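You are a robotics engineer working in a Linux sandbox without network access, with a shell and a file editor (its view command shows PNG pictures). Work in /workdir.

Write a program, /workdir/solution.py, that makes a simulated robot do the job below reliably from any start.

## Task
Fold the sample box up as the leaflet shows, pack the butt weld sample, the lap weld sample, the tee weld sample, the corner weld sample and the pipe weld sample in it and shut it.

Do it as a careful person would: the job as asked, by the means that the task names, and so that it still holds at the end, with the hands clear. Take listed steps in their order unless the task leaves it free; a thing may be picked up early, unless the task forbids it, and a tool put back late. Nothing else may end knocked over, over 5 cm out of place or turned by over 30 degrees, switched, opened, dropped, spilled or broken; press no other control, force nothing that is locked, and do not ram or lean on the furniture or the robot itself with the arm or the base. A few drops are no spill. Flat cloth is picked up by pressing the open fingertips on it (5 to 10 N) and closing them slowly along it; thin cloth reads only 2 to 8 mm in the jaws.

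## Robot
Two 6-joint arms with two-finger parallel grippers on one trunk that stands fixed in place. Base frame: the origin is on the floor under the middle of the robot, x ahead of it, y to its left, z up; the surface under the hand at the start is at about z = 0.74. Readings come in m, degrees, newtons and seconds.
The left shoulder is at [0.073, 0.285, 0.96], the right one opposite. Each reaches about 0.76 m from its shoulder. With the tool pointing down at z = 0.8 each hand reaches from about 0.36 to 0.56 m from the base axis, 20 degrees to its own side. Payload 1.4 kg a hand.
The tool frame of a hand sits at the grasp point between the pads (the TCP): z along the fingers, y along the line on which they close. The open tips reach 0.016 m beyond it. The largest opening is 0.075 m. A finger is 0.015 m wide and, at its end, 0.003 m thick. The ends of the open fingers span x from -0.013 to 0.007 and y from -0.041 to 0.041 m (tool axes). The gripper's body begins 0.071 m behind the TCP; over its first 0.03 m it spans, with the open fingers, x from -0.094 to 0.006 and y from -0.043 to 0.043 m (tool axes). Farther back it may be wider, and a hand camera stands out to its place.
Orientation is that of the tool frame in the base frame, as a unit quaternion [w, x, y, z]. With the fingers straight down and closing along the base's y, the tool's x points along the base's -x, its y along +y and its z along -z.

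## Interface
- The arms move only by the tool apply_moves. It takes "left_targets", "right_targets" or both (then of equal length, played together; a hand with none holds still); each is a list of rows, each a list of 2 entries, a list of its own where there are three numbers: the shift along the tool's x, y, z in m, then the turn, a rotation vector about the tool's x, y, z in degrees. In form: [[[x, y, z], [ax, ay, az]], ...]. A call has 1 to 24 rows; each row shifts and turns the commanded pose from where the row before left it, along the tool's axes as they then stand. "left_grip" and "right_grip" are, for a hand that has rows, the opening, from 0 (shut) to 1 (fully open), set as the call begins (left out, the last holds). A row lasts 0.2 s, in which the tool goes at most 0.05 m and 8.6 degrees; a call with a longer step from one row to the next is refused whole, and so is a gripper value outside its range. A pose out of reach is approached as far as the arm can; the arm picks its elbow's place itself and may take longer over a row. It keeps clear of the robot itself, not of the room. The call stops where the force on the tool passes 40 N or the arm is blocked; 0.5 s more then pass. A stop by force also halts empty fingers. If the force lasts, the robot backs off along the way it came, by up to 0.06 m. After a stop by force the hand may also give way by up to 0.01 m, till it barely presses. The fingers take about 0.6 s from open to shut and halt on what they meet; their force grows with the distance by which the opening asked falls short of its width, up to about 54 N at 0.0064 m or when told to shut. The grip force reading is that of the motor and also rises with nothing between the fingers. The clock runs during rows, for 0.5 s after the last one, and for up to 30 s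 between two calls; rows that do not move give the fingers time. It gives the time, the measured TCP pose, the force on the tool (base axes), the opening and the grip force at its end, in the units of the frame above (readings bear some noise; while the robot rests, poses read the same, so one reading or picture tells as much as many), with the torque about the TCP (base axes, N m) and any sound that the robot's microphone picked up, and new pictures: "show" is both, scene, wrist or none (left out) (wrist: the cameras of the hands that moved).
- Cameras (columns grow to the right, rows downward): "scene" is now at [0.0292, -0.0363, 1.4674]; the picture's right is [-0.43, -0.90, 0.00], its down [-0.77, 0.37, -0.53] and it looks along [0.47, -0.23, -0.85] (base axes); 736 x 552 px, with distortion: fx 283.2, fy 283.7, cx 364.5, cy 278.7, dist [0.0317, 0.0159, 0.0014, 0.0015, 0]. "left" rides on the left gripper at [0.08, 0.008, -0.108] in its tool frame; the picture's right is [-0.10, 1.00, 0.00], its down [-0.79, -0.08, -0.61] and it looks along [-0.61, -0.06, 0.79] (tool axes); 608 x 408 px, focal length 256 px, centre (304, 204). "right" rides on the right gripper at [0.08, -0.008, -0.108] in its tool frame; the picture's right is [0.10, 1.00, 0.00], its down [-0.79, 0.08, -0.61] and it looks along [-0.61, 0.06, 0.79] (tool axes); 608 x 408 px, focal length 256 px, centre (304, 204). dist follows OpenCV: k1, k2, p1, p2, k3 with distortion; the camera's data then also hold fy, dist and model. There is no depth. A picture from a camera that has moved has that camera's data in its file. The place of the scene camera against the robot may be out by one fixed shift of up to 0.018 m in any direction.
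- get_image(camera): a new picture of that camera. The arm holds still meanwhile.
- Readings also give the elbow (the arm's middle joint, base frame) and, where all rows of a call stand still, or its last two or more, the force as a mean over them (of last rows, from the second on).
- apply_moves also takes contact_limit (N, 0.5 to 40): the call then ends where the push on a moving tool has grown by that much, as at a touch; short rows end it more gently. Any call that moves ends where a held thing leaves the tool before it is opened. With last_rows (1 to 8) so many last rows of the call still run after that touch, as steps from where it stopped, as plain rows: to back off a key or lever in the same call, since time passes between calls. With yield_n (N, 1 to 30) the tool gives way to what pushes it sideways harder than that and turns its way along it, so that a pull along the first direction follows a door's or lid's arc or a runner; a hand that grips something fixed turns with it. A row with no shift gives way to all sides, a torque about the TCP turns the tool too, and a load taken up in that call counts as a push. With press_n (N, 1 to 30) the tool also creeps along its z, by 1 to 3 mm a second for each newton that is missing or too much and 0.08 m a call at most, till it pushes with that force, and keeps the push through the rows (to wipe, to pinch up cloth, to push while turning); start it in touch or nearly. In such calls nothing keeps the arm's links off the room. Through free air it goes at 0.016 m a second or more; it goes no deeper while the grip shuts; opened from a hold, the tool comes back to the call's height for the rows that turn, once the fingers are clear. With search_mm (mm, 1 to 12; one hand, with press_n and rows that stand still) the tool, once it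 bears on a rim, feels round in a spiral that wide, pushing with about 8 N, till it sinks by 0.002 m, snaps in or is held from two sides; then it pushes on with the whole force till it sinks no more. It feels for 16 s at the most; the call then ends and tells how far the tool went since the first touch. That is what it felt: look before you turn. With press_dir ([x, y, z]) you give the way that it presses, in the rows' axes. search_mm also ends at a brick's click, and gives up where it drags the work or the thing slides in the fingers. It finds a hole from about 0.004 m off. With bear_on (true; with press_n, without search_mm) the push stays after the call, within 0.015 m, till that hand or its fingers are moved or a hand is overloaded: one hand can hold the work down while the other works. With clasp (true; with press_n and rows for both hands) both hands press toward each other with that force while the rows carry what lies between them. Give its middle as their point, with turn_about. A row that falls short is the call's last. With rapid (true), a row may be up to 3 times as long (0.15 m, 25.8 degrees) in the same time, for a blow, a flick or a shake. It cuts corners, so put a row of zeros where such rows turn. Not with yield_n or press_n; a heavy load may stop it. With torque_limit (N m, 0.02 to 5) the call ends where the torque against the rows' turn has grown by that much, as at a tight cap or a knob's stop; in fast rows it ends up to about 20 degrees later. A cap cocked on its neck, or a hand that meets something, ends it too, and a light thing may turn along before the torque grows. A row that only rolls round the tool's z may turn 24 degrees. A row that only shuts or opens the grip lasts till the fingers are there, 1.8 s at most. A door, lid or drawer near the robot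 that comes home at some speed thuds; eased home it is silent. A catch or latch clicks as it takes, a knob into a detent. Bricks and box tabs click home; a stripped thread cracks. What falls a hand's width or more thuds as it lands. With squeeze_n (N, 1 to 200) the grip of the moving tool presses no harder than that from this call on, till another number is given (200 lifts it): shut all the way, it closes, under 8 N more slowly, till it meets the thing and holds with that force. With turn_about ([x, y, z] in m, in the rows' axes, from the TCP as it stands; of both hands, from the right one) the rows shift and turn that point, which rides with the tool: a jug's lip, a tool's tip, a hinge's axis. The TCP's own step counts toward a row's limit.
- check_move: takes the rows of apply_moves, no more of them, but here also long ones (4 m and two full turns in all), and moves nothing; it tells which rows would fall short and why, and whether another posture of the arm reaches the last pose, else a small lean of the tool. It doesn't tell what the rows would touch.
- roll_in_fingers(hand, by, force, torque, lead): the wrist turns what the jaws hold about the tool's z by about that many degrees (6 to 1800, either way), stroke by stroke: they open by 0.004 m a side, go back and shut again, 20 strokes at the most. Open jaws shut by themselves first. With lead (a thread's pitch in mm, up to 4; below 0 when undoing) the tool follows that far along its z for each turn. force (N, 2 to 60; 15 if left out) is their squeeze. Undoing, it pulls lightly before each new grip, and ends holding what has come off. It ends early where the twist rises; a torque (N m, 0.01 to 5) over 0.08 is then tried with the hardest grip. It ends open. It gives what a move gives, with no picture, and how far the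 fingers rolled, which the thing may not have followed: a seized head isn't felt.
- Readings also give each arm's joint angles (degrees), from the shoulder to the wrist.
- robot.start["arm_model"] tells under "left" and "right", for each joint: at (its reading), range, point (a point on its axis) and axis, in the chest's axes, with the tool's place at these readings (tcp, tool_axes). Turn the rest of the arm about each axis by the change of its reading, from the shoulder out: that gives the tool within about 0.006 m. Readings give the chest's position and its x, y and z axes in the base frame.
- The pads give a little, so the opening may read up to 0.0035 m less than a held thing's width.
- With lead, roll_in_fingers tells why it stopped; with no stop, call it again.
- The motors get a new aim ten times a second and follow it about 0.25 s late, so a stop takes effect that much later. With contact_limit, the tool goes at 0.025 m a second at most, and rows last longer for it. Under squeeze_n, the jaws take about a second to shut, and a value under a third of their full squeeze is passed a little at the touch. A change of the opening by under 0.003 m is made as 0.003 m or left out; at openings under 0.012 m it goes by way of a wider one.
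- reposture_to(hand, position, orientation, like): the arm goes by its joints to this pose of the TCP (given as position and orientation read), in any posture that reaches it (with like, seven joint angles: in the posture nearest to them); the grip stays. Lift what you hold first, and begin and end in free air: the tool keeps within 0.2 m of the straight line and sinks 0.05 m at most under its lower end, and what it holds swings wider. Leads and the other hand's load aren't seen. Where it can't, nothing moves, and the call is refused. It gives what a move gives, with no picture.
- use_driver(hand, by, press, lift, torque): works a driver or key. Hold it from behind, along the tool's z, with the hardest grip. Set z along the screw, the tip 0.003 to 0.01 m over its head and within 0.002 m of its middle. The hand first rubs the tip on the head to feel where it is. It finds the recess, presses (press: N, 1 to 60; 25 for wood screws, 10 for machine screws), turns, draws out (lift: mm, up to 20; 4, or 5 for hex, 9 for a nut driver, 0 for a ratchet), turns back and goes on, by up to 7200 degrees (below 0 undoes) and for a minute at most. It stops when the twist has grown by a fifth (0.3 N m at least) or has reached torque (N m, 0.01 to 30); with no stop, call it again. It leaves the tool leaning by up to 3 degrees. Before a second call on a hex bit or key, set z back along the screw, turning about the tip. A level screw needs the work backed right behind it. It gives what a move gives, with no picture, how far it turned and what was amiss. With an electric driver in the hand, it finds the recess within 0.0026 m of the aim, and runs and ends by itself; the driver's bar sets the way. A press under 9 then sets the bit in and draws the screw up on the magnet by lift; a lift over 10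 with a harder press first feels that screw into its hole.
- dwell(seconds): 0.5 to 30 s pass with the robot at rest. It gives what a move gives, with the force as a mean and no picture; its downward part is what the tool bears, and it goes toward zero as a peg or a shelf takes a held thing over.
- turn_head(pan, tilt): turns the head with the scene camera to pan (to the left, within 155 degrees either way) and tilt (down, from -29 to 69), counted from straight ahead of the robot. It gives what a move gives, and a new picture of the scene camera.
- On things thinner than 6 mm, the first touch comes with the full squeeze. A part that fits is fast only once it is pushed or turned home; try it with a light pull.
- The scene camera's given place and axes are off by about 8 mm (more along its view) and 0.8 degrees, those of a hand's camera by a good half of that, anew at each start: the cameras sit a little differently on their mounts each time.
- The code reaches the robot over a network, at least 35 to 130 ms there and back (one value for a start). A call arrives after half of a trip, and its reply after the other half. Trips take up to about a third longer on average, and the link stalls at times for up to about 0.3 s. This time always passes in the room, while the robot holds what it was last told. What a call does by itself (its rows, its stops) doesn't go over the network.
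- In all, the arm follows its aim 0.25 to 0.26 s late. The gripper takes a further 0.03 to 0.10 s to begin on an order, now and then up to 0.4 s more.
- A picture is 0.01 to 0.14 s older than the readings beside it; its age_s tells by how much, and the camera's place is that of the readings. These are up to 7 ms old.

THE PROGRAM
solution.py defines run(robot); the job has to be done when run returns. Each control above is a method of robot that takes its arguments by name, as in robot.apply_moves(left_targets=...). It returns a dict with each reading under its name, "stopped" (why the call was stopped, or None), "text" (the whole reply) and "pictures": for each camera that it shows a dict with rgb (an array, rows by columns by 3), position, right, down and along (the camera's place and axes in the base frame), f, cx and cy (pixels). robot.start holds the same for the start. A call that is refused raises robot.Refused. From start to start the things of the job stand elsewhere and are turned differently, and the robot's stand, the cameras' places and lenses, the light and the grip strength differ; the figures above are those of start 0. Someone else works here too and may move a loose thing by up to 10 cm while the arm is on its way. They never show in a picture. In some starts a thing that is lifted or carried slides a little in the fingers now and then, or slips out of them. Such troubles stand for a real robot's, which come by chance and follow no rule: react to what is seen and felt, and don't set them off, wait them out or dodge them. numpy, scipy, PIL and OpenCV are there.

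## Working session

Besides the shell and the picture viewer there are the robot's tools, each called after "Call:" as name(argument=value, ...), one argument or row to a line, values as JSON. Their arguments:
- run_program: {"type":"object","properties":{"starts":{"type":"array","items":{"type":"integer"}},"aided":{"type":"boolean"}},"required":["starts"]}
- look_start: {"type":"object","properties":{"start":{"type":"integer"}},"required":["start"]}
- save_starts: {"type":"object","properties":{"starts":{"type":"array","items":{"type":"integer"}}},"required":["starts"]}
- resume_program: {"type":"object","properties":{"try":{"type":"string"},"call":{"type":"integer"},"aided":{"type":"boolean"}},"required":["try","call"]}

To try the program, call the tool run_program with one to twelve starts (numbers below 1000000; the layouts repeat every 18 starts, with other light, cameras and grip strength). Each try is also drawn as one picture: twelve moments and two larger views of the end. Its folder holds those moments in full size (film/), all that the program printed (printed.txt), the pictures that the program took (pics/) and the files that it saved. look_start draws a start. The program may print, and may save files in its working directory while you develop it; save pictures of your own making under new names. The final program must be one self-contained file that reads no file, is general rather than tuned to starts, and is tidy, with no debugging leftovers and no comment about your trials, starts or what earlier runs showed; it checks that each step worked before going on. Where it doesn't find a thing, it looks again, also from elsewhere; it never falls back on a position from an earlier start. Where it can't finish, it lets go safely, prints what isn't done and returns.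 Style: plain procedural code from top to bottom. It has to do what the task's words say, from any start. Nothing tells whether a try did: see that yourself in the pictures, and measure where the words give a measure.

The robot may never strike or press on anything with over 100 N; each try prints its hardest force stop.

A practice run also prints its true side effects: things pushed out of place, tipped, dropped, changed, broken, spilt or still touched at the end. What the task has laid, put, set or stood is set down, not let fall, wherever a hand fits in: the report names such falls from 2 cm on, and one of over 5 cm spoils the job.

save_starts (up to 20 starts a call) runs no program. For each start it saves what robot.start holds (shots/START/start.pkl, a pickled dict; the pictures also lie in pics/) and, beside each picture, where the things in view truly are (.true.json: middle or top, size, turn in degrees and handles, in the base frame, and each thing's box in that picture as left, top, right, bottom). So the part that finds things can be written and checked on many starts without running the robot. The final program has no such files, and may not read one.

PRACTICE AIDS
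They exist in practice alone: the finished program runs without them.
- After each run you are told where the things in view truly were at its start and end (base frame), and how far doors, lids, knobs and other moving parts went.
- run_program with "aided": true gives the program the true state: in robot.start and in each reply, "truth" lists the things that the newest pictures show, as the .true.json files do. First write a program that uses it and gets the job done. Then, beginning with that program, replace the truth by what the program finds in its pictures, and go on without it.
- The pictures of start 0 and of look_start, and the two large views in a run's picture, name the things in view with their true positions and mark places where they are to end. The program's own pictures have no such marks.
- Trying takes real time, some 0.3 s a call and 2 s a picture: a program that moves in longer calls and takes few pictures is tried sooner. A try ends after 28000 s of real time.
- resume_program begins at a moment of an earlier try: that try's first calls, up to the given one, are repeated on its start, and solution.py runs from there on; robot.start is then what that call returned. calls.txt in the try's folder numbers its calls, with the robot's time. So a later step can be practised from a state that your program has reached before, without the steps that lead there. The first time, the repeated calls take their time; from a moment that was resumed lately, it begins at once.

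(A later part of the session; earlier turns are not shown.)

Call:
run_program(
  starts=[72,73,74,75,76,77,78,79,80,81,82,83],
)

```text
start 72: the program ran to its end; ended at 967 s after 389 calls; force stops 0; side effects: none; picture: runs/071_start72/film.png
truly, at the start (base frame, m): sample box middle [0.34, -0.038, 0.741], turned 155.0 degrees; butt weld sample middle [0.723, -0.484, 0.748], turned -42.0 degrees; sample box inside top [0.34, -0.04, 0.743], turned 155.0 degrees; lap weld sample middle [0.331, -0.57, 0.748], turned -30.0 degrees; tee weld sample middle [0.303, -0.447, 0.752], turned -143.0 degrees; corner weld sample middle [0.612, -0.419, 0.752], turned 144.0 degrees; pipe weld sample middle [0.527, -0.523, 0.762], turned -166.0 degrees; sample box right side middle [0.234, 0.012, 0.741], turned to -0.0 degrees (shut 90.0, open 0.0); sample box right back ear middle [0.191, -0.078, 0.741], turned to 0.0 degrees (shut 90.0, open 0.0); sample box right front ear middle [0.276, 0.102, 0.741], turned to -0.0 degrees (shut 90.0, open 0.0); sample box lid flap middle [0.218, -0.298, 0.741], turned to 0.0 degrees (shut 90.0, open 0.0); sample box back wall middle [0.297, -0.129, 0.741], turned to -0.0 degrees (shut 90.0, open 0.0); sample box front wall middle [0.383, 0.053, 0.741], turned to -0.0 degrees (shut 90.0, open 0.0); sample box wall top middle [0.396, 0.08, 0.741], turned to -0.0 degrees (shut 90.0, open 0.0); sample box left lid wing middle [0.352, -0.265, 0.741], turned to 0.0 degrees (shut 90.0, open 0.0); sample box inner wall middle [0.409, 0.106, 0.741], turned to -0.0 degrees (shut 90.0, open 0.0)
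truly, at the end (base frame, m): sample box middle [0.347, 0.123, 0.741], turned 177.0 degrees; sample box inside top [0.347, 0.121, 0.743], turned 177.0 degrees; sample box wall top middle [0.351, 0.194, 0.795], turned to 80.6 degrees (shut 90.0, open 0.0); sample box front wall middle [0.352, 0.197, 0.768], turned to 89.6 degrees (shut 90.0, open 0.0); sample box inner wall middle [0.351, 0.19, 0.769], turned to 98.8 degrees (shut 90.0, open 0.0); sample box lid flap middle [0.351, 0.186, 0.766], turned to 84.4 degrees (shut 90.0, open 0.0); stop pin middle [0.5, 0.34, 0.774], turned -90.0 degrees; stop pin middle [0.5, 0.396, 0.774], turned -90.0 degrees; stop pin middle [0.5, 0.284, 0.774], turned -90.0 degrees; sample box right side middle [0.256, 0.128, 0.768], turned to 89.8 degrees (shut 90.0, open 0.0); sample box right lid wing middle [0.26, 0.123, 0.771], turned to 88.1 degrees (shut 90.0, open 0.0); sample box lid middle [0.347, 0.116, 0.791], turned to 95.0 degrees (shut 90.0, open 0.0); heel pin middle [0.56, 0.34, 0.765], turned -90.0 degrees; sample box left lid wing middle [0.435, 0.113, 0.771], turned to 88.1 degrees (shut 90.0, open 0.0); sample box left side middle [0.439, 0.118, 0.768], turned to 89.8 degrees (shut 90.0, open 0.0); sample box right back ear middle [0.281, 0.056, 0.768], turned to 89.5 degrees (shut 90.0, open 0.0)
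truly, parts that move: sample box right side turns from 90 (shut) to 0 (open) degrees: -0 at the start, -0 to 137.5 on the way, 89.8 at the end; sample box right back ear turns from 90 (shut) to 0 (open) degrees: 0 at the start, -5.8 to 149.7 on the way, 89.5 at the end; sample box right front ear turns from 90 (shut) to 0 (open) degrees: -0 at the start, -5.8 to 145 on the way, 89.9 at the end; sample box lid flap turns from 90 (shut) to 0 (open) degrees: 0 at the start, -20.8 to 105.2 on the way, 84.4 at the end; sample box back wall turns from 90 (shut) to 0 (open) degrees: -0 at the start, -1.5 to 90.5 on the way, 87.7 at the end; sample box front wall turns from 90 (shut) to 0 (open) degrees: -0 at the start, -0.1 to 90.6 on the way, 89.6 at the end; sample box wall top turns from 90 (shut) to 0 (open) degrees: -0 at the start, -0.1 to 98.2 on the way, 80.6 at the end; sample box left lid wing turns from 90 (shut) to 0 (open) degrees: 0 at the start, 0 to 150.2 on the way, 88.1 at the end
pack a sample: the fingers are empty
The box is folded, packed and shut.

start 73: the program ran to its end; ended at 929 s after 382 calls; force stops 0; side effects: none; picture: runs/071_start73/film.png
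truly, at the start (base frame, m): sample box middle [0.29, 0.193, 0.741], turned 170.0 degrees; butt weld sample middle [0.601, -0.318, 0.754], turned -21.0 degrees; sample box inside top [0.29, 0.191, 0.743], turned 170.0 degrees; lap weld sample middle [0.341, -0.248, 0.748], turned 13.0 degrees; tee weld sample middle [0.567, -0.23, 0.762], turned 55.0 degrees; corner weld sample middle [0.27, -0.306, 0.752], turned 3.0 degrees; pipe weld sample middle [0.478, -0.154, 0.752], turned 86.0 degrees; sample box back wall middle [0.273, 0.094, 0.741], turned to -0.0 degrees (shut 90.0, open 0.0); sample box lid middle [0.256, 0.0, 0.741], turned to -0.0 degrees (shut 90.0, open 0.0); sample box left lid wing middle [0.361, -0.022, 0.741], turned to 0.0 degrees (shut 90.0, open 0.0); sample box left back ear middle [0.389, 0.074, 0.741], turned to 0.0 degrees (shut 90.0, open 0.0); sample box lid flap middle [0.24, -0.09, 0.741], turned to 0.0 degrees (shut 90.0, open 0.0); sample box left side middle [0.407, 0.172, 0.741], turned to -0.0 degrees (shut 90.0, open 0.0); sample box right side middle [0.174, 0.214, 0.741], turned to -0.0 degrees (shut 90.0, open 0.0); locking pin middle [0.488, 0.225, 0.769], turned 0.0 degrees; sample box front wall middle [0.308, 0.292, 0.741], turned to -0.0 degrees (shut 90.0, open 0.0)
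truly, at the end (base frame, m): sample box middle [0.343, 0.127, 0.741], turned 176.0 degrees; butt weld sample middle [0.298, 0.087, 0.751], turned 85.0 degrees; sample box inside top [0.343, 0.125, 0.743], turned 176.0 degrees; tee weld sample middle [0.292, 0.153, 0.755], turned 85.0 degrees; pipe weld sample middle [0.399, 0.145, 0.755], turned 153.0 degrees; sample box wall top middle [0.347, 0.198, 0.795], turned to 83.4 degrees (shut 90.0, open 0.0); sample box front wall middle [0.347, 0.201, 0.768], turned to 89.6 degrees (shut 90.0, open 0.0); sample box inner wall middle [0.347, 0.195, 0.769], turned to 97.0 degrees (shut 90.0, open 0.0); sample box lid flap middle [0.347, 0.19, 0.767], turned to 83.8 degrees (shut 90.0, open 0.0); sample box right side middle [0.251, 0.133, 0.768], turned to 90.2 degrees (shut 90.0, open 0.0); sample box right lid wing middle [0.255, 0.128, 0.772], turned to 88.1 degrees (shut 90.0, open 0.0); sample box lid middle [0.342, 0.12, 0.792], turned to 94.5 degrees (shut 90.0, open 0.0); locking pin middle [0.488, 0.225, 0.769], turned 0.0 degrees; sample box left lid wing middle [0.43, 0.117, 0.772], turned to 88.1 degrees (shut 90.0, open 0.0); sample box left side middle [0.434, 0.121, 0.768], turned to 89.7 degrees (shut 90.0, open 0.0); clamp nut middle [0.52, 0.532, 0.762], turned -90.0 degrees
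truly, parts that move: sample box back wall turns from 90 (shut) to 0 (open) degrees: -0 at the start, -2.2 to 90.5 on the way, 87.7 at the end; sample box lid turns from 90 (shut) to 0 (open) degrees: -0 at the start, -1.1 to 94.6 on the way, 94.5 at the end; sample box left lid wing turns from 90 (shut) to 0 (open) degrees: 0 at the start, 0 to 149.8 on the way, 88.1 at the end; sample box left back ear turns from 90 (shut) to 0 (open) degrees: 0 at the start, -19.8 to 150.6 on the way, 89.5 at the end; sample box lid flap turns from 90 (shut) to 0 (open) degrees: 0 at the start, -17.9 to 104.6 on the way, 83.8 at the end; sample box left side turns from 90 (shut) to 0 (open) degrees: -0 at the start, -0 to 145 on the way, 89.7 at the end; sample box right side turns from 90 (shut) to 0 (open) degrees: -0 at the start, -0 to 141 on the way, 90.2 at the end; sample box front wall turns from 90 (shut) to 0 (open) degrees: -0 at the start, -0.1 to 90.5 on the way, 89.6 at the end
The box is folded, packed and shut.

start 74: the program ran to its end; ended at 931 s after 364 calls; force stops 1, the hardest at 40 N; side effects: none; picture: runs/071_start74/film.png
truly, at the start (base frame, m): sample box middle [0.318, 0.052, 0.741], turned 169.0 degrees; butt weld sample middle [0.434, -0.423, 0.754], turned 55.0 degrees; sample box inside top [0.318, 0.05, 0.743], turned 169.0 degrees; lap weld sample middle [0.66, -0.428, 0.753], turned 142.0 degrees; tee weld sample middle [0.752, -0.475, 0.752], turned 72.0 degrees; corner weld sample middle [0.44, -0.549, 0.759], turned -133.0 degrees; pipe weld sample middle [0.389, -0.354, 0.752], turned -157.0 degrees; sample box back wall middle [0.3, -0.047, 0.741], turned to -0.0 degrees (shut 90.0, open 0.0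); sample box lid middle [0.282, -0.141, 0.741], turned to -0.0 degrees (shut 90.0, open 0.0); sample box right back ear middle [0.184, -0.024, 0.741], turned to 0.0 degrees (shut 90.0, open 0.0); sample box right lid wing middle [0.176, -0.124, 0.741], turned to 0.0 degrees (shut 90.0, open 0.0); sample box right side middle [0.202, 0.074, 0.741], turned to -0.0 degrees (shut 90.0, open 0.0); sample box left back ear middle [0.416, -0.068, 0.741], turned to 0.0 degrees (shut 90.0, open 0.0); sample box left lid wing middle [0.386, -0.164, 0.741], turned to 0.0 degrees (shut 90.0, open 0.0); sample box lid flap middle [0.265, -0.23, 0.741], turned to 0.0 degrees (shut 90.0, open 0.0); sample box left side middle [0.434, 0.03, 0.741], turned to -0.0 degrees (shut 90.0, open 0.0)
truly, at the end (base frame, m): sample box middle [0.345, 0.13, 0.741], turned 178.0 degrees; sample box inside top [0.345, 0.128, 0.743], turned 178.0 degrees; tee weld sample middle [0.342, 0.163, 0.755], turned 177.0 degrees; sample box wall top middle [0.347, 0.201, 0.795], turned to 81.9 degrees (shut 90.0, open 0.0); sample box front wall middle [0.347, 0.204, 0.768], turned to 89.6 degrees (shut 90.0, open 0.0); sample box inner wall middle [0.347, 0.198, 0.769], turned to 98.3 degrees (shut 90.0, open 0.0); sample box lid flap middle [0.347, 0.193, 0.766], turned to 83.5 degrees (shut 90.0, open 0.0); stop pin middle [0.5, 0.384, 0.774], turned -90.0 degrees; stop pin middle [0.5, 0.44, 0.774], turned -90.0 degrees; sample box right side middle [0.253, 0.133, 0.768], turned to 89.8 degrees (shut 90.0, open 0.0); sample box lid middle [0.344, 0.123, 0.791], turned to 95.0 degrees (shut 90.0, open 0.0); sample box right lid wing middle [0.257, 0.128, 0.771], turned to 88.1 degrees (shut 90.0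, open 0.0); stop pin middle [0.5, 0.496, 0.774], turned -90.0 degrees; sample box left lid wing middle [0.432, 0.123, 0.771], turned to 88.1 degrees (shut 90.0, open 0.0); sample box left side middle [0.436, 0.127, 0.768], turned to 89.8 degrees (shut 90.0, open 0.0); heel pin middle [0.56, 0.44, 0.765], turned -90.0 degrees
truly, parts that move: sample box back wall turns from 90 (shut) to 0 (open) degrees: -0 at the start, -2.9 to 90.5 on the way, 87.7 at the end; sample box lid turns from 90 (shut) to 0 (open) degrees: -0 at the start, -2.9 to 95 on the way, 95 at the end; sample box right back ear turns from 90 (shut) to 0 (open) degrees: 0 at the start, -13 to 149.6 on the way, 89.5 at the end; sample box right lid wing turns from 90 (shut) to 0 (open) degrees: 0 at the start, 0 to 151.1 on the way, 88.1 at the end; sample box right side turns from 90 (shut) to 0 (open) degrees: -0 at the start, -0 to 140.9 on the way, 89.8 at the end; sample box left back ear turns from 90 (shut) to 0 (open) degrees: 0 at the start, -22.1 to 150 on the way, 89.5 at the end; sample box left lid wing turns from 90 (shut) to 0 (open) degrees: 0 at the start, 0 to 150.2 on the way, 88.1 at the end; sample box lid flap turns from 90 (shut) to 0 (open) degrees: 0 at the start, -16.4 to 104.8 on the way, 83.5 at the end
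The box is folded, packed and shut.

start 75: the program ran to its end; ended at 974 s after 399 calls; force stops 1, the hardest at 40 N; side effects: none; picture: runs/071_start75/film.png
truly, at the start (base frame, m): sample box middle [0.342, 0.131, 0.742], turned 178.0 degrees; butt weld sample middle [0.518, -0.151, 0.748], turned 117.0 degrees; sample box inside top [0.342, 0.129, 0.743], turned 178.0 degrees; lap weld sample middle [0.397, -0.377, 0.756], turned 46.0 degrees; tee weld sample middle [0.637, -0.296, 0.752], turned 101.0 degrees; corner weld sample middle [0.599, -0.375, 0.759], turned -27.0 degrees; pipe weld sample middle [0.439, -0.118, 0.755], turned -7.0 degrees; sample box lid flap middle [0.332, -0.156, 0.742], turned to 0.0 degrees (shut 90.0, open 0.0); sample box right back ear middle [0.221, 0.035, 0.742], turned to 0.0 degrees (shut 90.0, open 0.0); sample box back wall middle [0.338, 0.03, 0.742], turned to 0.0 degrees (shut 90.0, open 0.0); sample box lid middle [0.335, -0.066, 0.741], turned to -0.0 degrees (shut 90.0, open 0.0); sample box right lid wing middle [0.228, -0.065, 0.741], turned to 0.0 degrees (shut 90.0, open 0.0); sample box right side middle [0.224, 0.135, 0.742], turned to -0.0 degrees (shut 90.0, open 0.0); sample box left lid wing middle [0.442, -0.072, 0.741], turned to -0.0 degrees (shut 90.0, open 0.0); sample box left back ear middle [0.456, 0.027, 0.742], turned to 0.0 degrees (shut 90.0, open 0.0); sample box left side middle [0.46, 0.127, 0.742], turned to 0.0 degrees (shut 90.0, open 0.0)
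truly, at the end (base frame, m): sample box middle [0.35, 0.136, 0.741], turned 177.0 degrees; butt weld sample middle [0.296, 0.156, 0.751], turned 177.0 degrees; sample box inside top [0.35, 0.134, 0.743], turned 177.0 degrees; tee weld sample middle [0.346, 0.153, 0.755], turned 176.0 degrees; sample box wall top middle [0.353, 0.207, 0.795], turned to 80.3 degrees (shut 90.0, open 0.0); sample box front wall middle [0.354, 0.21, 0.768], turned to 89.5 degrees (shut 90.0, open 0.0); sample box inner wall middle [0.353, 0.203, 0.77], turned to 98.8 degrees (shut 90.0, open 0.0); sample box lid flap middle [0.353, 0.198, 0.766], turned to 84.8 degrees (shut 90.0, open 0.0); sample box right side middle [0.259, 0.14, 0.768], turned to 89.8 degrees (shut 90.0, open 0.0); sample box right lid wing middle [0.262, 0.135, 0.771], turned to 88.1 degrees (shut 90.0, open 0.0); sample box lid middle [0.35, 0.129, 0.791], turned to 95.0 degrees (shut 90.0, open 0.0); locking pin middle [0.488, 0.225, 0.769], turned 0.0 degrees; sample box left lid wing middle [0.437, 0.127, 0.771], turned to 88.1 degrees (shut 90.0, open 0.0); sample box left side middle [0.442, 0.132, 0.768], turned to 89.8 degrees (shut 90.0, open 0.0); clamp nut middle [0.52, 0.532, 0.762], turned -90.0 degrees; sample box right back ear middle [0.285, 0.068, 0.768], turned to 89.5 degrees (shut 90.0, open 0.0)
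truly, parts that move: sample box lid flap turns from 90 (shut) to 0 (open) degrees: 0 at the start, -21.3 to 104.6 on the way, 84.8 at the end; sample box right back ear turns from 90 (shut) to 0 (open) degrees: 0 at the start, -13 to 149.6 on the way, 89.5 at the end; sample box back wall turns from 90 (shut) to 0 (open) degrees: 0 at the start, -1.5 to 90.5 on the way, 87.8 at the end; sample box lid turns from 90 (shut) to 0 (open) degrees: -0 at the start, -1 to 95 on the way, 95 at the end; sample box right lid wing turns from 90 (shut) to 0 (open) degrees: 0 at the start, 0 to 148.9 on the way, 88.1 at the end; sample box right side turns from 90 (shut) to 0 (open) degrees: -0 at the start, -0 to 140.9 on the way, 89.8 at the end; sample box left lid wing turns from 90 (shut) to 0 (open) degrees: -0 at the start, -0 to 149.6 on the way, 88.1 at the end; sample box left back ear turns from 90 (shut) to 0 (open) degrees: 0 at the start, -22.3 to 150.1 on the way, 89.5 at the end
The box is folded, packed and shut.

start 76: the program ran to its end; ended at 928 s after 369 calls; force stops 0; side effects: none; picture: runs/071_start76/film.png
truly, at the start (base frame, m): sample box middle [0.278, 0.084, 0.741], turned 165.0 degrees; butt weld sample middle [0.446, -0.243, 0.748], turned -166.0 degrees; sample box inside top [0.277, 0.083, 0.743], turned 165.0 degrees; lap weld sample middle [0.616, -0.313, 0.748], turned 130.0 degrees; tee weld sample middle [0.288, -0.426, 0.752], turned 11.0 degrees; corner weld sample middle [0.341, -0.352, 0.752], turned 139.0 degrees; pipe weld sample middle [0.6, -0.49, 0.757], turned -57.0 degrees; sample box back wall middle [0.252, -0.013, 0.741], turned to -0.0 degrees (shut 90.0, open 0.0); sample box lid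 middle [0.228, -0.105, 0.741], turned to -0.0 degrees (shut 90.0, open 0.0); sample box left back ear middle [0.366, -0.042, 0.741], turned to 0.0 degrees (shut 90.0, open 0.0); sample box left lid wing middle [0.331, -0.136, 0.741], turned to 0.0 degrees (shut 90.0, open 0.0); sample box left side middle [0.392, 0.054, 0.741], turned to -0.0 degrees (shut 90.0, open 0.0); sample box right side middle [0.163, 0.114, 0.741], turned to -0.0 degrees (shut 90.0, open 0.0); sample box lid flap middle [0.205, -0.193, 0.741], turned to 0.0 degrees (shut 90.0, open 0.0); sample box front wall middle [0.303, 0.182, 0.741], turned to -0.0 degrees (shut 90.0, open 0.0); sample box left front ear middle [0.417, 0.151, 0.741], turned to -0.0 degrees (shut 90.0, open 0.0)
truly, at the end (base frame, m): sample box middle [0.347, 0.127, 0.741], turned 179.0 degrees; sample box inside top [0.347, 0.125, 0.743], turned 179.0 degrees; lap weld sample middle [0.298, 0.148, 0.751], turned 177.0 degrees; sample box wall top middle [0.349, 0.198, 0.795], turned to 80.0 degrees (shut 90.0, open 0.0); sample box front wall middle [0.349, 0.201, 0.768], turned to 89.6 degrees (shut 90.0, open 0.0); stop pin middle [0.45, 0.434, 0.774], turned -90.0 degrees; sample box inner wall middle [0.349, 0.194, 0.77], turned to 99.2 degrees (shut 90.0, open 0.0); sample box lid flap middle [0.349, 0.191, 0.766], turned to 87.0 degrees (shut 90.0, open 0.0); stop pin middle [0.45, 0.49, 0.774], turned -90.0 degrees; sample box right side middle [0.256, 0.129, 0.768], turned to 89.6 degrees (shut 90.0, open 0.0); sample box right lid wing middle [0.26, 0.126, 0.771], turned to 88.0 degrees (shut 90.0, open 0.0); sample box lid middle [0.347, 0.122, 0.791], turned to 93.1 degrees (shut 90.0, open 0.0); clamp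 nut middle [0.52, 0.432, 0.762], turned -90.0 degrees; heel pin middle [0.51, 0.49, 0.765], turned -90.0 degrees; sample box left lid wing middle [0.435, 0.122, 0.771], turned to 88.0 degrees (shut 90.0, open 0.0); sample box left side middle [0.439, 0.125, 0.768], turned to 89.6 degrees (shut 90.0, open 0.0)
truly, parts that move: sample box back wall turns from 90 (shut) to 0 (open) degrees: -0 at the start, -1.5 to 90.5 on the way, 89.7 at the end; sample box lid turns from 90 (shut) to 0 (open) degrees: -0 at the start, -1.3 to 93.1 on the way, 93.1 at the end; sample box left back ear turns from 90 (shut) to 0 (open) degrees: 0 at the start, -20.9 to 150.4 on the way, 89.6 at the end; sample box left lid wing turns from 90 (shut) to 0 (open) degrees: 0 at the start, 0 to 149.7 on the way, 88 at the end; sample box left side turns from 90 (shut) to 0 (open) degrees: -0 at the start, -0 to 145.4 on the way, 89.6 at the end; sample box right side turns from 90 (shut) to 0 (open) degrees: -0 at the start, -0 to 139.9 on the way, 89.6 at the end; sample box lid flap turns from 90 (shut) to 0 (open) degrees: 0 at the start, -21.5 to 109.7 on the way, 87 at the end; sample box front wall turns from 90 (shut) to 0 (open) degrees: -0 at the start, -0.2 to 90.5 on the way, 89.6 at the end
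The box is folded, packed and shut.

start 77: the program ran to its end; ended at 1045 s after 435 calls; force stops 0; side effects: none; picture: runs/071_start77/film.png
truly, at the start (base frame, m): sample box middle [0.352, 0.164, 0.741], turned 179.0 degrees; butt weld sample middle [0.638, -0.233, 0.748], turned 99.0 degrees; sample box inside top [0.352, 0.162, 0.743], turned 179.0 degrees; lap weld sample middle [0.554, -0.157, 0.748], turned -141.0 degrees; tee weld sample middle [0.33, -0.225, 0.752], turned 53.0 degrees; corner weld sample middle [0.39, -0.376, 0.759], turned -164.0 degrees; pipe weld sample middle [0.68, -0.306, 0.752], turned 179.0 degrees; sample box right back ear middle [0.232, 0.066, 0.741], turned to 0.0 degrees (shut 90.0, open 0.0); sample box back wall middle [0.35, 0.063, 0.741], turned to -0.0 degrees (shut 90.0, open 0.0); sample box right lid wing middle [0.242, -0.034, 0.741], turned to 0.0 degrees (shut 90.0, open 0.0); sample box lid flap middle [0.348, -0.123, 0.741], turned to 0.0 degrees (shut 90.0, open 0.0); sample box right side middle [0.234, 0.166, 0.741], turned to -0.0 degrees (shut 90.0, open 0.0); sample box lid middle [0.349, -0.032, 0.741], turned to 0.0 degrees (shut 90.0, open 0.0); sample box left back ear middle [0.468, 0.062, 0.741], turned to 0.0 degrees (shut 90.0, open 0.0); sample box right front ear middle [0.235, 0.266, 0.741], turned to -0.0 degrees (shut 90.0, open 0.0); sample box left lid wing middle [0.456, -0.037, 0.741], turned to 0.0 degrees (shut 90.0, open 0.0)
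truly, at the end (base frame, m): sample box middle [0.338, 0.124, 0.741], turned 177.0 degrees; butt weld sample middle [0.285, 0.145, 0.751], turned 176.0 degrees; sample box inside top [0.338, 0.123, 0.743], turned 177.0 degrees; lap weld sample middle [0.379, 0.077, 0.751], turned -4.0 degrees; pipe weld sample middle [0.286, 0.09, 0.755], turned -97.0 degrees; sample box wall top middle [0.342, 0.195, 0.795], turned to 82.5 degrees (shut 90.0, open 0.0); sample box front wall middle [0.342, 0.198, 0.768], turned to 89.5 degrees (shut 90.0, open 0.0); sample box inner wall middle [0.342, 0.191, 0.769], turned to 96.7 degrees (shut 90.0, open 0.0); sample box lid flap middle [0.342, 0.187, 0.766], turned to 84.8 degrees (shut 90.0, open 0.0); sample box right side middle [0.247, 0.129, 0.768], turned to 89.8 degrees (shut 90.0, open 0.0); sample box right lid wing middle [0.251, 0.124, 0.771], turned to 88.1 degrees (shut 90.0, open 0.0); sample box lid middle [0.338, 0.117, 0.791], turned to 95.0 degrees (shut 90.0, open 0.0); locking pin middle [0.488, 0.225, 0.769], turned 0.0 degrees; sample box left lid wing middle [0.426, 0.115, 0.771], turned to 88.1 degrees (shut 90.0, open 0.0); sample box left side middle [0.43, 0.119, 0.768], turned to 89.8 degrees (shut 90.0, open 0.0); sample box right back ear middle [0.273, 0.057, 0.768], turned to 89.5 degrees (shut 90.0, open 0.0)
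truly, parts that move: sample box right back ear turns from 90 (shut) to 0 (open) degrees: 0 at the start, -13.2 to 149.8 on the way, 89.5 at the end; sample box back wall turns from 90 (shut) to 0 (open) degrees: -0 at the start, -1.6 to 90.5 on the way, 87.8 at the end; sample box right lid wing turns from 90 (shut) to 0 (open) degrees: 0 at the start, 0 to 149.5 on the way, 88.1 at the end; sample box lid flap turns from 90 (shut) to 0 (open) degrees: 0 at the start, -14.3 to 110.8 on the way, 84.8 at the end; sample box right side turns from 90 (shut) to 0 (open) degrees: -0 at the start, -0 to 141 on the way, 89.8 at the end; sample box lid turns from 90 (shut) to 0 (open) degrees: 0 at the start, -1.1 to 95 on the way, 95 at the end; sample box left back ear turns from 90 (shut) to 0 (open) degrees: 0 at the start, -21.7 to 149.8 on the way, 89.5 at the end; sample box right front ear turns from 90 (shut) to 0 (open) degrees: -0 at the start, -13.2 to 144.8 on the way, 89.6 at the end
fold the near side: a pose was out of reach
The box is folded, packed and shut.

start 78: the program ran to its end; ended at 947 s after 392 calls; force stops 3, the hardest at 44 N; side effects: none; picture: runs/071_start78/film.png
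truly, at the start (base frame, m): sample box middle [0.333, 0.149, 0.741], turned 160.0 degrees; butt weld sample middle [0.408, -0.192, 0.754], turned 49.0 degrees; sample box inside top [0.332, 0.148, 0.743], turned 160.0 degrees; lap weld sample middle [0.408, -0.362, 0.758], turned -121.0 degrees; tee weld sample middle [0.516, -0.228, 0.762], turned 60.0 degrees; corner weld sample middle [0.63, -0.178, 0.752], turned 131.0 degrees; sample box back wall middle [0.298, 0.055, 0.741], turned to -0.0 degrees (shut 90.0, open 0.0); sample box lid middle [0.265, -0.034, 0.741], turned to 0.0 degrees (shut 90.0, open 0.0); sample box right back ear middle [0.188, 0.097, 0.741], turned to 0.0 degrees (shut 90.0, open 0.0); sample box right lid wing middle [0.163, 0.0, 0.741], turned to 0.0 degrees (shut 90.0, open 0.0); sample box left back ear middle [0.409, 0.014, 0.741], turned to 0.0 degrees (shut 90.0, open 0.0); sample box right side middle [0.222, 0.191, 0.741], turned to -0.0 degrees (shut 90.0, open 0.0); sample box left lid wing middle [0.364, -0.075, 0.741], turned to 0.0 degrees (shut 90.0, open 0.0); sample box lid flap middle [0.233, -0.12, 0.741], turned to 0.0 degrees (shut 90.0, open 0.0); sample box left side middle [0.444, 0.108, 0.741], turned to -0.0 degrees (shut 90.0, open 0.0); sample box front wall middle [0.368, 0.244, 0.741], turned to -0.0 degrees (shut 90.0, open 0.0)
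truly, at the end (base frame, m): sample box middle [0.348, 0.13, 0.741], turned 177.0 degrees; sample box inside top [0.348, 0.128, 0.743], turned 177.0 degrees; tee weld sample middle [0.3, 0.154, 0.755], turned 87.0 degrees; corner weld sample middle [0.342, 0.115, 0.755], turned -92.0 degrees; pipe weld sample middle [0.391, 0.09, 0.755], turned 42.0 degrees; sample box wall top middle [0.352, 0.201, 0.795], turned to 80.4 degrees (shut 90.0, open 0.0); sample box front wall middle [0.352, 0.204, 0.768], turned to 89.5 degrees (shut 90.0, open 0.0); sample box inner wall middle [0.352, 0.197, 0.77], turned to 98.7 degrees (shut 90.0, open 0.0); sample box lid flap middle [0.352, 0.193, 0.766], turned to 86.5 degrees (shut 90.0, open 0.0); sample box right side middle [0.256, 0.135, 0.768], turned to 89.6 degrees (shut 90.0, open 0.0); sample box right lid wing middle [0.26, 0.131, 0.771], turned to 88.1 degrees (shut 90.0, open 0.0); sample box lid middle [0.348, 0.124, 0.791], turned to 93.5 degrees (shut 90.0, open 0.0); locking pin middle [0.488, 0.225, 0.769], turned 0.0 degrees; sample box left lid wing middle [0.435, 0.121, 0.771], turned to 88.1 degrees (shut 90.0, open 0.0); sample box left side middle [0.439, 0.125, 0.768], turned to 89.8 degrees (shut 90.0, open 0.0); clamp nut middle [0.52, 0.532, 0.762], turned -90.0 degrees
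truly, parts that move: sample box back wall turns from 90 (shut) to 0 (open) degrees: -0 at the start, -1.5 to 90.5 on the way, 89.2 at the end; sample box lid turns from 90 (shut) to 0 (open) degrees: 0 at the start, -3 to 93.5 on the way, 93.5 at the end; sample box right back ear turns from 90 (shut) to 0 (open) degrees: 0 at the start, -9.5 to 149.6 on the way, 89.6 at the end; sample box right lid wing turns from 90 (shut) to 0 (open) degrees: 0 at the start, 0 to 149 on the way, 88.1 at the end; sample box left back ear turns from 90 (shut) to 0 (open) degrees: 0 at the start, -23.6 to 150.1 on the way, 89.6 at the end; sample box right side turns from 90 (shut) to 0 (open) degrees: -0 at the start, -0 to 140.7 on the way, 89.6 at the end; sample box left lid wing turns from 90 (shut) to 0 (open) degrees: 0 at the start, 0 to 150.1 on the way, 88.1 at the end; sample box lid flap turns from 90 (shut) to 0 (open) degrees: 0 at the start, -21.3 to 110.6 on the way, 86.5 at the end
raise the back wall: stopped in row 1 (left hand): the force on the tool passed its limit at 44 N (the readings are from after the stop); the commanded pose is now the measured one
The box is folded, packed and shut.

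start 79: the program ran to its end; ended at 1036 s after 412 calls; force stops 1, the hardest at 40 N; side effects: none; picture: runs/071_start79/film.png
truly, at the start (base frame, m): sample box middle [0.303, 0.183, 0.741], turned -168.0 degrees; butt weld sample middle [0.345, -0.37, 0.748], turned -83.0 degrees; sample box inside top [0.303, 0.182, 0.743], turned -168.0 degrees; lap weld sample middle [0.507, -0.355, 0.758], turned 0.0 degrees; tee weld sample middle [0.548, -0.153, 0.752], turned -82.0 degrees; corner weld sample middle [0.468, -0.18, 0.752], turned -24.0 degrees; pipe weld sample middle [0.685, -0.207, 0.752], turned -168.0 degrees; sample box right back ear middle [0.208, 0.061, 0.741], turned to 0.0 degrees (shut 90.0, open 0.0); sample box back wall middle [0.324, 0.085, 0.741], turned to -0.0 degrees (shut 90.0, open 0.0); sample box right lid wing middle [0.239, -0.034, 0.741], turned to 0.0 degrees (shut 90.0, open 0.0); sample box lid middle [0.343, -0.009, 0.741], turned to 0.0 degrees (shut 90.0, open 0.0); sample box right side middle [0.187, 0.159, 0.741], turned to 0.0 degrees (shut 90.0, open 0.0); sample box lid flap middle [0.362, -0.098, 0.741], turned to 0.0 degrees (shut 90.0, open 0.0); sample box left back ear middle [0.439, 0.11, 0.741], turned to 0.0 degrees (shut 90.0, open 0.0); sample box left lid wing middle [0.449, 0.01, 0.741], turned to 0.0 degrees (shut 90.0, open 0.0); sample box left side middle [0.418, 0.208, 0.741], turned to -0.0 degrees (shut 90.0, open 0.0)
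truly, at the end (base frame, m): sample box middle [0.344, 0.122, 0.741], turned 177.0 degrees; sample box inside top [0.343, 0.12, 0.743], turned 177.0 degrees; tee weld sample middle [0.389, 0.08, 0.755], turned -91.0 degrees; pipe weld sample middle [0.342, 0.108, 0.755], turned -90.0 degrees; sample box wall top middle [0.348, 0.192, 0.795], turned to 81.4 degrees (shut 90.0, open 0.0); sample box right front ear middle [0.285, 0.196, 0.768], turned to 89.6 degrees (shut 90.0, open 0.0); sample box front wall middle [0.348, 0.196, 0.768], turned to 89.6 degrees (shut 90.0, open 0.0); sample box inner wall middle [0.347, 0.189, 0.769], turned to 98.9 degrees (shut 90.0, open 0.0); sample box lid flap middle [0.347, 0.185, 0.766], turned to 83.4 degrees (shut 90.0, open 0.0); sample box right side middle [0.252, 0.127, 0.768], turned to 89.8 degrees (shut 90.0, open 0.0); sample box right lid wing middle [0.256, 0.122, 0.771], turned to 88.1 degrees (shut 90.0, open 0.0); sample box lid middle [0.343, 0.114, 0.791], turned to 95.0 degrees (shut 90.0, open 0.0); locking pin middle [0.488, 0.225, 0.769], turned 0.0 degrees; sample box left lid wing middle [0.431, 0.112, 0.771], turned to 88.1 degrees (shut 90.0, open 0.0); sample box left side middle [0.435, 0.116, 0.768], turned to 89.8 degrees (shut 90.0, open 0.0); clamp nut middle [0.52, 0.532, 0.762], turned -90.0 degrees
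truly, parts that move: sample box right back ear turns from 90 (shut) to 0 (open) degrees: 0 at the start, -12.5 to 149.5 on the way, 89.5 at the end; sample box back wall turns from 90 (shut) to 0 (open) degrees: -0 at the start, -1.5 to 90.5 on the way, 87.8 at the end; sample box right lid wing turns from 90 (shut) to 0 (open) degrees: 0 at the start, 0 to 149.3 on the way, 88.1 at the end; sample box lid turns from 90 (shut) to 0 (open) degrees: 0 at the start, -1.1 to 95 on the way, 95 at the end; sample box right side turns from 90 (shut) to 0 (open) degrees: 0 at the start, 0 to 140.7 on the way, 89.8 at the end; sample box lid flap turns from 90 (shut) to 0 (open) degrees: 0 at the start, -19 to 105.1 on the way, 83.4 at the end; sample box left back ear turns from 90 (shut) to 0 (open) degrees: 0 at the start, -23.2 to 150.5 on the way, 89.5 at the end; sample box left lid wing turns from 90 (shut) to 0 (open) degrees: 0 at the start, 0 to 150 on the way, 88.1 at the end
fold the far side: the fingers missed the card
The box is folded, packed and shut.

start 80: the program ran to its end; ended at 1152 s after 468 calls; force stops 0; side effects: none; picture: runs/071_start80/film.png
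truly, at the start (base frame, m): sample box middle [0.301, 0.113, 0.741], turned -152.0 degrees; butt weld sample middle [0.45, -0.379, 0.758], turned -58.0 degrees; sample box inside top [0.302, 0.111, 0.743], turned -152.0 degrees; lap weld sample middle [0.655, -0.415, 0.748], turned -59.0 degrees; tee weld sample middle [0.448, -0.254, 0.752], turned 132.0 degrees; corner weld sample middle [0.642, -0.244, 0.752], turned 157.0 degrees; pipe weld sample middle [0.539, -0.442, 0.762], turned -16.0 degrees; sample box back wall middle [0.348, 0.024, 0.742], turned to 0.4 degrees (shut 90.0, open 0.0); sample box right back ear middle [0.244, -0.031, 0.742], turned to 0.0 degrees (shut 90.0, open 0.0); sample box right side middle [0.197, 0.057, 0.741], turned to 0.0 degrees (shut 90.0, open 0.0); sample box right lid wing middle [0.3, -0.114, 0.743], turned to -0.0 degrees (shut 90.0, open 0.0); sample box lid middle [0.393, -0.06, 0.743], turned to 0.3 degrees (shut 90.0, open 0.0); sample box front wall middle [0.253, 0.202, 0.742], turned to 0.0 degrees (shut 90.0, open 0.0); sample box left back ear middle [0.452, 0.08, 0.741], turned to -0.0 degrees (shut 90.0, open 0.0); sample box left side middle [0.405, 0.169, 0.741], turned to -0.0 degrees (shut 90.0, open 0.0); locking pin middle [0.488, 0.125, 0.769], turned 0.0 degrees
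truly, at the end (base frame, m): sample box middle [0.349, 0.127, 0.741], turned 178.0 degrees; sample box inside top [0.349, 0.125, 0.743], turned 178.0 degrees; corner weld sample middle [0.292, 0.152, 0.755], turned -90.0 degrees; sample box wall top middle [0.35, 0.198, 0.795], turned to 80.1 degrees (shut 90.0, open 0.0); sample box right front ear middle [0.288, 0.2, 0.768], turned to 89.6 degrees (shut 90.0, open 0.0); stop pin middle [0.45, 0.434, 0.774], turned -90.0 degrees; sample box front wall middle [0.351, 0.201, 0.768], turned to 89.6 degrees (shut 90.0, open 0.0); sample box inner wall middle [0.35, 0.194, 0.77], turned to 99.0 degrees (shut 90.0, open 0.0); sample box lid flap middle [0.35, 0.19, 0.766], turned to 84.8 degrees (shut 90.0, open 0.0); stop pin middle [0.45, 0.49, 0.774], turned -90.0 degrees; sample box right side middle [0.257, 0.13, 0.768], turned to 89.8 degrees (shut 90.0, open 0.0); sample box lid middle [0.348, 0.12, 0.791], turned to 95.0 degrees (shut 90.0, open 0.0); sample box right lid wing middle [0.261, 0.125, 0.771], turned to 88.1 degrees (shut 90.0, open 0.0); clamp nut middle [0.52, 0.432, 0.762], turned -90.0 degrees; heel pin middle [0.51, 0.49, 0.765], turned -90.0 degrees; sample box left lid wing middle [0.436, 0.12, 0.771], turned to 88.1 degrees (shut 90.0, open 0.0)
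truly, parts that move: sample box back wall turns from 90 (shut) to 0 (open) degrees: 0.4 at the start, -1.6 to 90.5 on the way, 87.8 at the end; sample box right back ear turns from 90 (shut) to 0 (open) degrees: 0 at the start, -12.5 to 149.7 on the way, 89.5 at the end; sample box right side turns from 90 (shut) to 0 (open) degrees: 0 at the start, 0 to 140.7 on the way, 89.8 at the end; sample box right lid wing turns from 90 (shut) to 0 (open) degrees: -0 at the start, -0 to 149.2 on the way, 88.1 at the end; sample box lid turns from 90 (shut) to 0 (open) degrees: 0.3 at the start, -1.4 to 95 on the way, 95 at the end; sample box front wall turns from 90 (shut) to 0 (open) degrees: 0 at the start, -0.1 to 90.5 on the way, 89.6 at the end; sample box left back ear turns from 90 (shut) to 0 (open) degrees: -0 at the start, -21.6 to 150 on the way, 89.5 at the end; sample box left side turns from 90 (shut) to 0 (open) degrees: -0 at the start, -0 to 145.7 on the way, 88.7 at the end
shut the lid: the flap would not go in
The box is folded, packed and shut.

start 81: the program ran to its end; ended at 938 s after 375 calls; force stops 1, the hardest at 40 N; side effects: none; picture: runs/071_start81/film.png
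truly, at the start (base frame, m): sample box middle [0.332, 0.153, 0.741], turned 178.0 degrees; butt weld sample middle [0.486, -0.196, 0.754], turned 4.0 degrees; sample box inside top [0.331, 0.151, 0.743], turned 178.0 degrees; lap weld sample middle [0.457, -0.309, 0.758], turned 74.0 degrees; tee weld sample middle [0.312, -0.214, 0.752], turned -38.0 degrees; corner weld sample middle [0.583, -0.265, 0.762], turned -3.0 degrees; pipe weld sample middle [0.293, -0.288, 0.752], turned 67.0 degrees; sample box back wall middle [0.327, 0.052, 0.741], turned to -0.0 degrees (shut 90.0, open 0.0); sample box right back ear middle [0.209, 0.058, 0.741], turned to 0.0 degrees (shut 90.0, open 0.0); sample box right lid wing middle [0.216, -0.042, 0.741], turned to 0.0 degrees (shut 90.0, open 0.0); sample box lid middle [0.323, -0.043, 0.741], turned to 0.0 degrees (shut 90.0, open 0.0); sample box lid flap middle [0.319, -0.134, 0.741], turned to 0.0 degrees (shut 90.0, open 0.0); sample box right side middle [0.214, 0.158, 0.741], turned to -0.0 degrees (shut 90.0, open 0.0); sample box left back ear middle [0.445, 0.048, 0.741], turned to 0.0 degrees (shut 90.0, open 0.0); sample box left lid wing middle [0.43, -0.051, 0.741], turned to 0.0 degrees (shut 90.0, open 0.0); sample box left side middle [0.45, 0.147, 0.741], turned to -0.0 degrees (shut 90.0, open 0.0)
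truly, at the end (base frame, m): sample box middle [0.334, 0.133, 0.741], turned 175.0 degrees; butt weld sample middle [0.329, 0.123, 0.751], turned -4.0 degrees; sample box inside top [0.334, 0.131, 0.743], turned 175.0 degrees; corner weld sample middle [0.283, 0.166, 0.755], turned 86.0 degrees; sample box wall top middle [0.34, 0.204, 0.795], turned to 80.1 degrees (shut 90.0, open 0.0); sample box front wall middle [0.341, 0.207, 0.768], turned to 89.6 degrees (shut 90.0, open 0.0); sample box inner wall middle [0.34, 0.2, 0.77], turned to 99.0 degrees (shut 90.0, open 0.0); sample box lid flap middle [0.34, 0.196, 0.766], turned to 87.2 degrees (shut 90.0, open 0.0); sample box right side middle [0.243, 0.141, 0.768], turned to 89.6 degrees (shut 90.0, open 0.0); sample box right lid wing middle [0.247, 0.137, 0.771], turned to 88.0 degrees (shut 90.0, open 0.0); sample box lid middle [0.334, 0.128, 0.791], turned to 92.9 degrees (shut 90.0, open 0.0); locking pin middle [0.488, 0.225, 0.769], turned 0.0 degrees; sample box left lid wing middle [0.422, 0.123, 0.771], turned to 88.0 degrees (shut 90.0, open 0.0); sample box left side middle [0.426, 0.125, 0.768], turned to 89.6 degrees (shut 90.0, open 0.0); sample box right back ear middle [0.266, 0.068, 0.768], turned to 89.6 degrees (shut 90.0, open 0.0); clamp nut middle [0.52, 0.532, 0.762], turned -90.0 degrees
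truly, parts that move: sample box back wall turns from 90 (shut) to 0 (open) degrees: -0 at the start, -1.5 to 90.5 on the way, 89.8 at the end; sample box right back ear turns from 90 (shut) to 0 (open) degrees: 0 at the start, -11.1 to 149.6 on the way, 89.6 at the end; sample box right lid wing turns from 90 (shut) to 0 (open) degrees: 0 at the start, 0 to 148.4 on the way, 88 at the end; sample box lid turns from 90 (shut) to 0 (open) degrees: 0 at the start, -1.6 to 92.9 on the way, 92.9 at the end; sample box lid flap turns from 90 (shut) to 0 (open) degrees: 0 at the start, -18.1 to 109.4 on the way, 87.2 at the end; sample box right side turns from 90 (shut) to 0 (open) degrees: -0 at the start, -0 to 141.5 on the way, 89.6 at the end; sample box left back ear turns from 90 (shut) to 0 (open) degrees: 0 at the start, -24.5 to 149.6 on the way, 89.6 at the end; sample box left lid wing turns from 90 (shut) to 0 (open) degrees: 0 at the start, 0 to 149.4 on the way, 88 at the end
The box is folded, packed and shut.

start 82: the program ran to its end; ended at 934 s after 381 calls; force stops 0; side effects: none; picture: runs/071_start82/film.png
truly, at the start (base frame, m): sample box middle [0.32, -0.027, 0.741], turned 173.0 degrees; butt weld sample middle [0.618, -0.306, 0.748], turned -95.0 degrees; sample box inside top [0.32, -0.029, 0.743], turned 173.0 degrees; lap weld sample middle [0.496, -0.292, 0.748], turned 45.0 degrees; tee weld sample middle [0.462, -0.428, 0.762], turned 9.0 degrees; corner weld sample middle [0.564, -0.422, 0.762], turned 59.0 degrees; pipe weld sample middle [0.441, -0.493, 0.757], turned 63.0 degrees; sample box lid flap middle [0.286, -0.313, 0.741], turned to 0.0 degrees (shut 90.0, open 0.0); sample box right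 side middle [0.203, -0.013, 0.741], turned to -0.0 degrees (shut 90.0, open 0.0); sample box lid middle [0.297, -0.222, 0.741], turned to -0.0 degrees (shut 90.0, open 0.0); sample box back wall middle [0.308, -0.127, 0.741], turned to -0.0 degrees (shut 90.0, open 0.0); sample box right lid wing middle [0.19, -0.213, 0.741], turned to 0.0 degrees (shut 90.0, open 0.0); sample box right back ear middle [0.191, -0.113, 0.741], turned to 0.0 degrees (shut 90.0, open 0.0); sample box front wall middle [0.332, 0.073, 0.741], turned to -0.0 degrees (shut 90.0, open 0.0); sample box right front ear middle [0.215, 0.086, 0.741], turned to -0.0 degrees (shut 90.0, open 0.0); sample box wall top middle [0.336, 0.102, 0.741], turned to -0.0 degrees (shut 90.0, open 0.0)
truly, at the end (base frame, m): sample box middle [0.346, 0.124, 0.741], turned 178.0 degrees; butt weld sample middle [0.394, 0.14, 0.751], turned -2.0 degrees; sample box inside top [0.346, 0.122, 0.743], turned 178.0 degrees; sample box wall top middle [0.349, 0.195, 0.795], turned to 83.0 degrees (shut 90.0, open 0.0); sample box front wall middle [0.349, 0.198, 0.768], turned to 89.5 degrees (shut 90.0, open 0.0); sample box inner wall middle [0.349, 0.191, 0.769], turned to 96.1 degrees (shut 90.0, open 0.0); sample box lid flap middle [0.348, 0.187, 0.766], turned to 84.8 degrees (shut 90.0, open 0.0); stop pin middle [0.5, 0.384, 0.774], turned -90.0 degrees; stop pin middle [0.5, 0.44, 0.774], turned -90.0 degrees; sample box right side middle [0.254, 0.128, 0.768], turned to 89.8 degrees (shut 90.0, open 0.0); sample box lid middle [0.345, 0.117, 0.791], turned to 95.0 degrees (shut 90.0, open 0.0); sample box right lid wing middle [0.258, 0.123, 0.771], turned to 88.1 degrees (shut 90.0, open 0.0); stop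 pin middle [0.5, 0.496, 0.774], turned -90.0 degrees; sample box left lid wing middle [0.433, 0.115, 0.771], turned to 88.1 degrees (shut 90.0, open 0.0); sample box left side middle [0.437, 0.12, 0.768], turned to 89.8 degrees (shut 90.0, open 0.0); heel pin middle [0.56, 0.44, 0.765], turned -90.0 degrees
truly, parts that move: sample box lid flap turns from 90 (shut) to 0 (open) degrees: 0 at the start, -21 to 104.7 on the way, 84.8 at the end; sample box right side turns from 90 (shut) to 0 (open) degrees: -0 at the start, -0 to 141 on the way, 89.8 at the end; sample box lid turns from 90 (shut) to 0 (open) degrees: -0 at the start, -2.1 to 95 on the way, 95 at the end; sample box back wall turns from 90 (shut) to 0 (open) degrees: -0 at the start, -2.8 to 90.5 on the way, 87.8 at the end; sample box right lid wing turns from 90 (shut) to 0 (open) degrees: 0 at the start, 0 to 148.9 on the way, 88.1 at the end; sample box right back ear turns from 90 (shut) to 0 (open) degrees: 0 at the start, -10.1 to 149.8 on the way, 89.5 at the end; sample box front wall turns from 90 (shut) to 0 (open) degrees: -0 at the start, -0.2 to 90.5 on the way, 89.5 at the end; sample box right front ear turns from 90 (shut) to 0 (open) degrees: -0 at the start, -9.9 to 144.9 on the way, 89.6 at the end
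The box is folded, packed and shut.

start 83: the program ran to its end; ended at 983 s after 385 calls; force stops 0; side effects: none; picture: runs/071_start83/film.png
truly, at the start (base frame, m): sample box middle [0.315, 0.141, 0.741], turned 173.0 degrees; butt weld sample middle [0.413, -0.181, 0.748], turned -80.0 degrees; sample box inside top [0.314, 0.139, 0.743], turned 173.0 degrees; lap weld sample middle [0.283, -0.184, 0.75], turned -91.0 degrees; tee weld sample middle [0.33, -0.298, 0.752], turned -5.0 degrees; corner weld sample middle [0.647, -0.231, 0.752], turned 99.0 degrees; pipe weld sample middle [0.66, -0.317, 0.752], turned 169.0 degrees; sample box back wall middle [0.303, 0.041, 0.741], turned to -0.0 degrees (shut 90.0, open 0.0); sample box left back ear middle [0.42, 0.028, 0.741], turned to 0.0 degrees (shut 90.0, open 0.0); sample box left side middle [0.432, 0.127, 0.741], turned to 0.0 degrees (shut 90.0, open 0.0); sample box lid middle [0.292, -0.054, 0.742], turned to 0.0 degrees (shut 90.0, open 0.0); sample box right back ear middle [0.186, 0.055, 0.741], turned to 0.0 degrees (shut 90.0, open 0.0); sample box right side middle [0.197, 0.154, 0.742], turned to -0.0 degrees (shut 90.0, open 0.0); sample box front wall middle [0.326, 0.241, 0.741], turned to -0.0 degrees (shut 90.0, open 0.0); sample box left lid wing middle [0.398, -0.07, 0.742], turned to 0.0 degrees (shut 90.0, open 0.0); sample box lid flap middle [0.281, -0.145, 0.742], turned to -0.1 degrees (shut 90.0, open 0.0)
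truly, at the end (base frame, m): sample box middle [0.345, 0.125, 0.741], turned 176.0 degrees; butt weld sample middle [0.389, 0.14, 0.751], turned -4.0 degrees; sample box inside top [0.345, 0.123, 0.743], turned 176.0 degrees; corner weld sample middle [0.336, 0.094, 0.755], turned 175.0 degrees; pipe weld sample middle [0.389, 0.096, 0.755], turned -104.0 degrees; sample box wall top middle [0.35, 0.196, 0.795], turned to 80.3 degrees (shut 90.0, open 0.0); sample box front wall middle [0.35, 0.199, 0.768], turned to 89.5 degrees (shut 90.0, open 0.0); sample box lid flap middle [0.349, 0.187, 0.776], turned to 88.4 degrees (shut 90.0, open 0.0); sample box inner wall middle [0.35, 0.192, 0.77], turned to 98.8 degrees (shut 90.0, open 0.0); sample box right lid wing middle [0.257, 0.127, 0.776], turned to 87.9 degrees (shut 90.0, open 0.0); sample box right side middle [0.253, 0.131, 0.768], turned to 89.2 degrees (shut 90.0, open 0.0); sample box lid middle [0.345, 0.118, 0.796], turned to 91.2 degrees (shut 90.0, open 0.0); locking pin middle [0.488, 0.225, 0.769], turned 0.0 degrees; sample box left lid wing middle [0.432, 0.115, 0.776], turned to 87.9 degrees (shut 90.0, open 0.0); sample box left side middle [0.437, 0.118, 0.768], turned to 89.2 degrees (shut 90.0, open 0.0); sample box right back ear middle [0.278, 0.058, 0.768], turned to 89.4 degrees (shut 90.0, open 0.0)
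truly, parts that move: sample box back wall turns from 90 (shut) to 0 (open) degrees: -0 at the start, -1.5 to 90.5 on the way, 87.5 at the end; sample box left back ear turns from 90 (shut) to 0 (open) degrees: 0 at the start, -20.2 to 150.5 on the way, 89.4 at the end; sample box left side turns from 90 (shut) to 0 (open) degrees: 0 at the start, 0 to 145.1 on the way, 89.2 at the end; sample box lid turns from 90 (shut) to 0 (open) degrees: 0 at the start, -1.1 to 91.6 on the way, 91.2 at the end; sample box right back ear turns from 90 (shut) to 0 (open) degrees: 0 at the start, -7.6 to 149.3 on the way, 89.4 at the end; sample box right side turns from 90 (shut) to 0 (open) degrees: -0 at the start, -0 to 139.8 on the way, 89.2 at the end; sample box front wall turns from 90 (shut) to 0 (open) degrees: -0 at the start, -0.1 to 90.6 on the way, 89.5 at the end; sample box left lid wing turns from 90 (shut) to 0 (open) degrees: 0 at the start, 0 to 149.7 on the way, 87.9 at the end
The box is folded, packed and shut.
```

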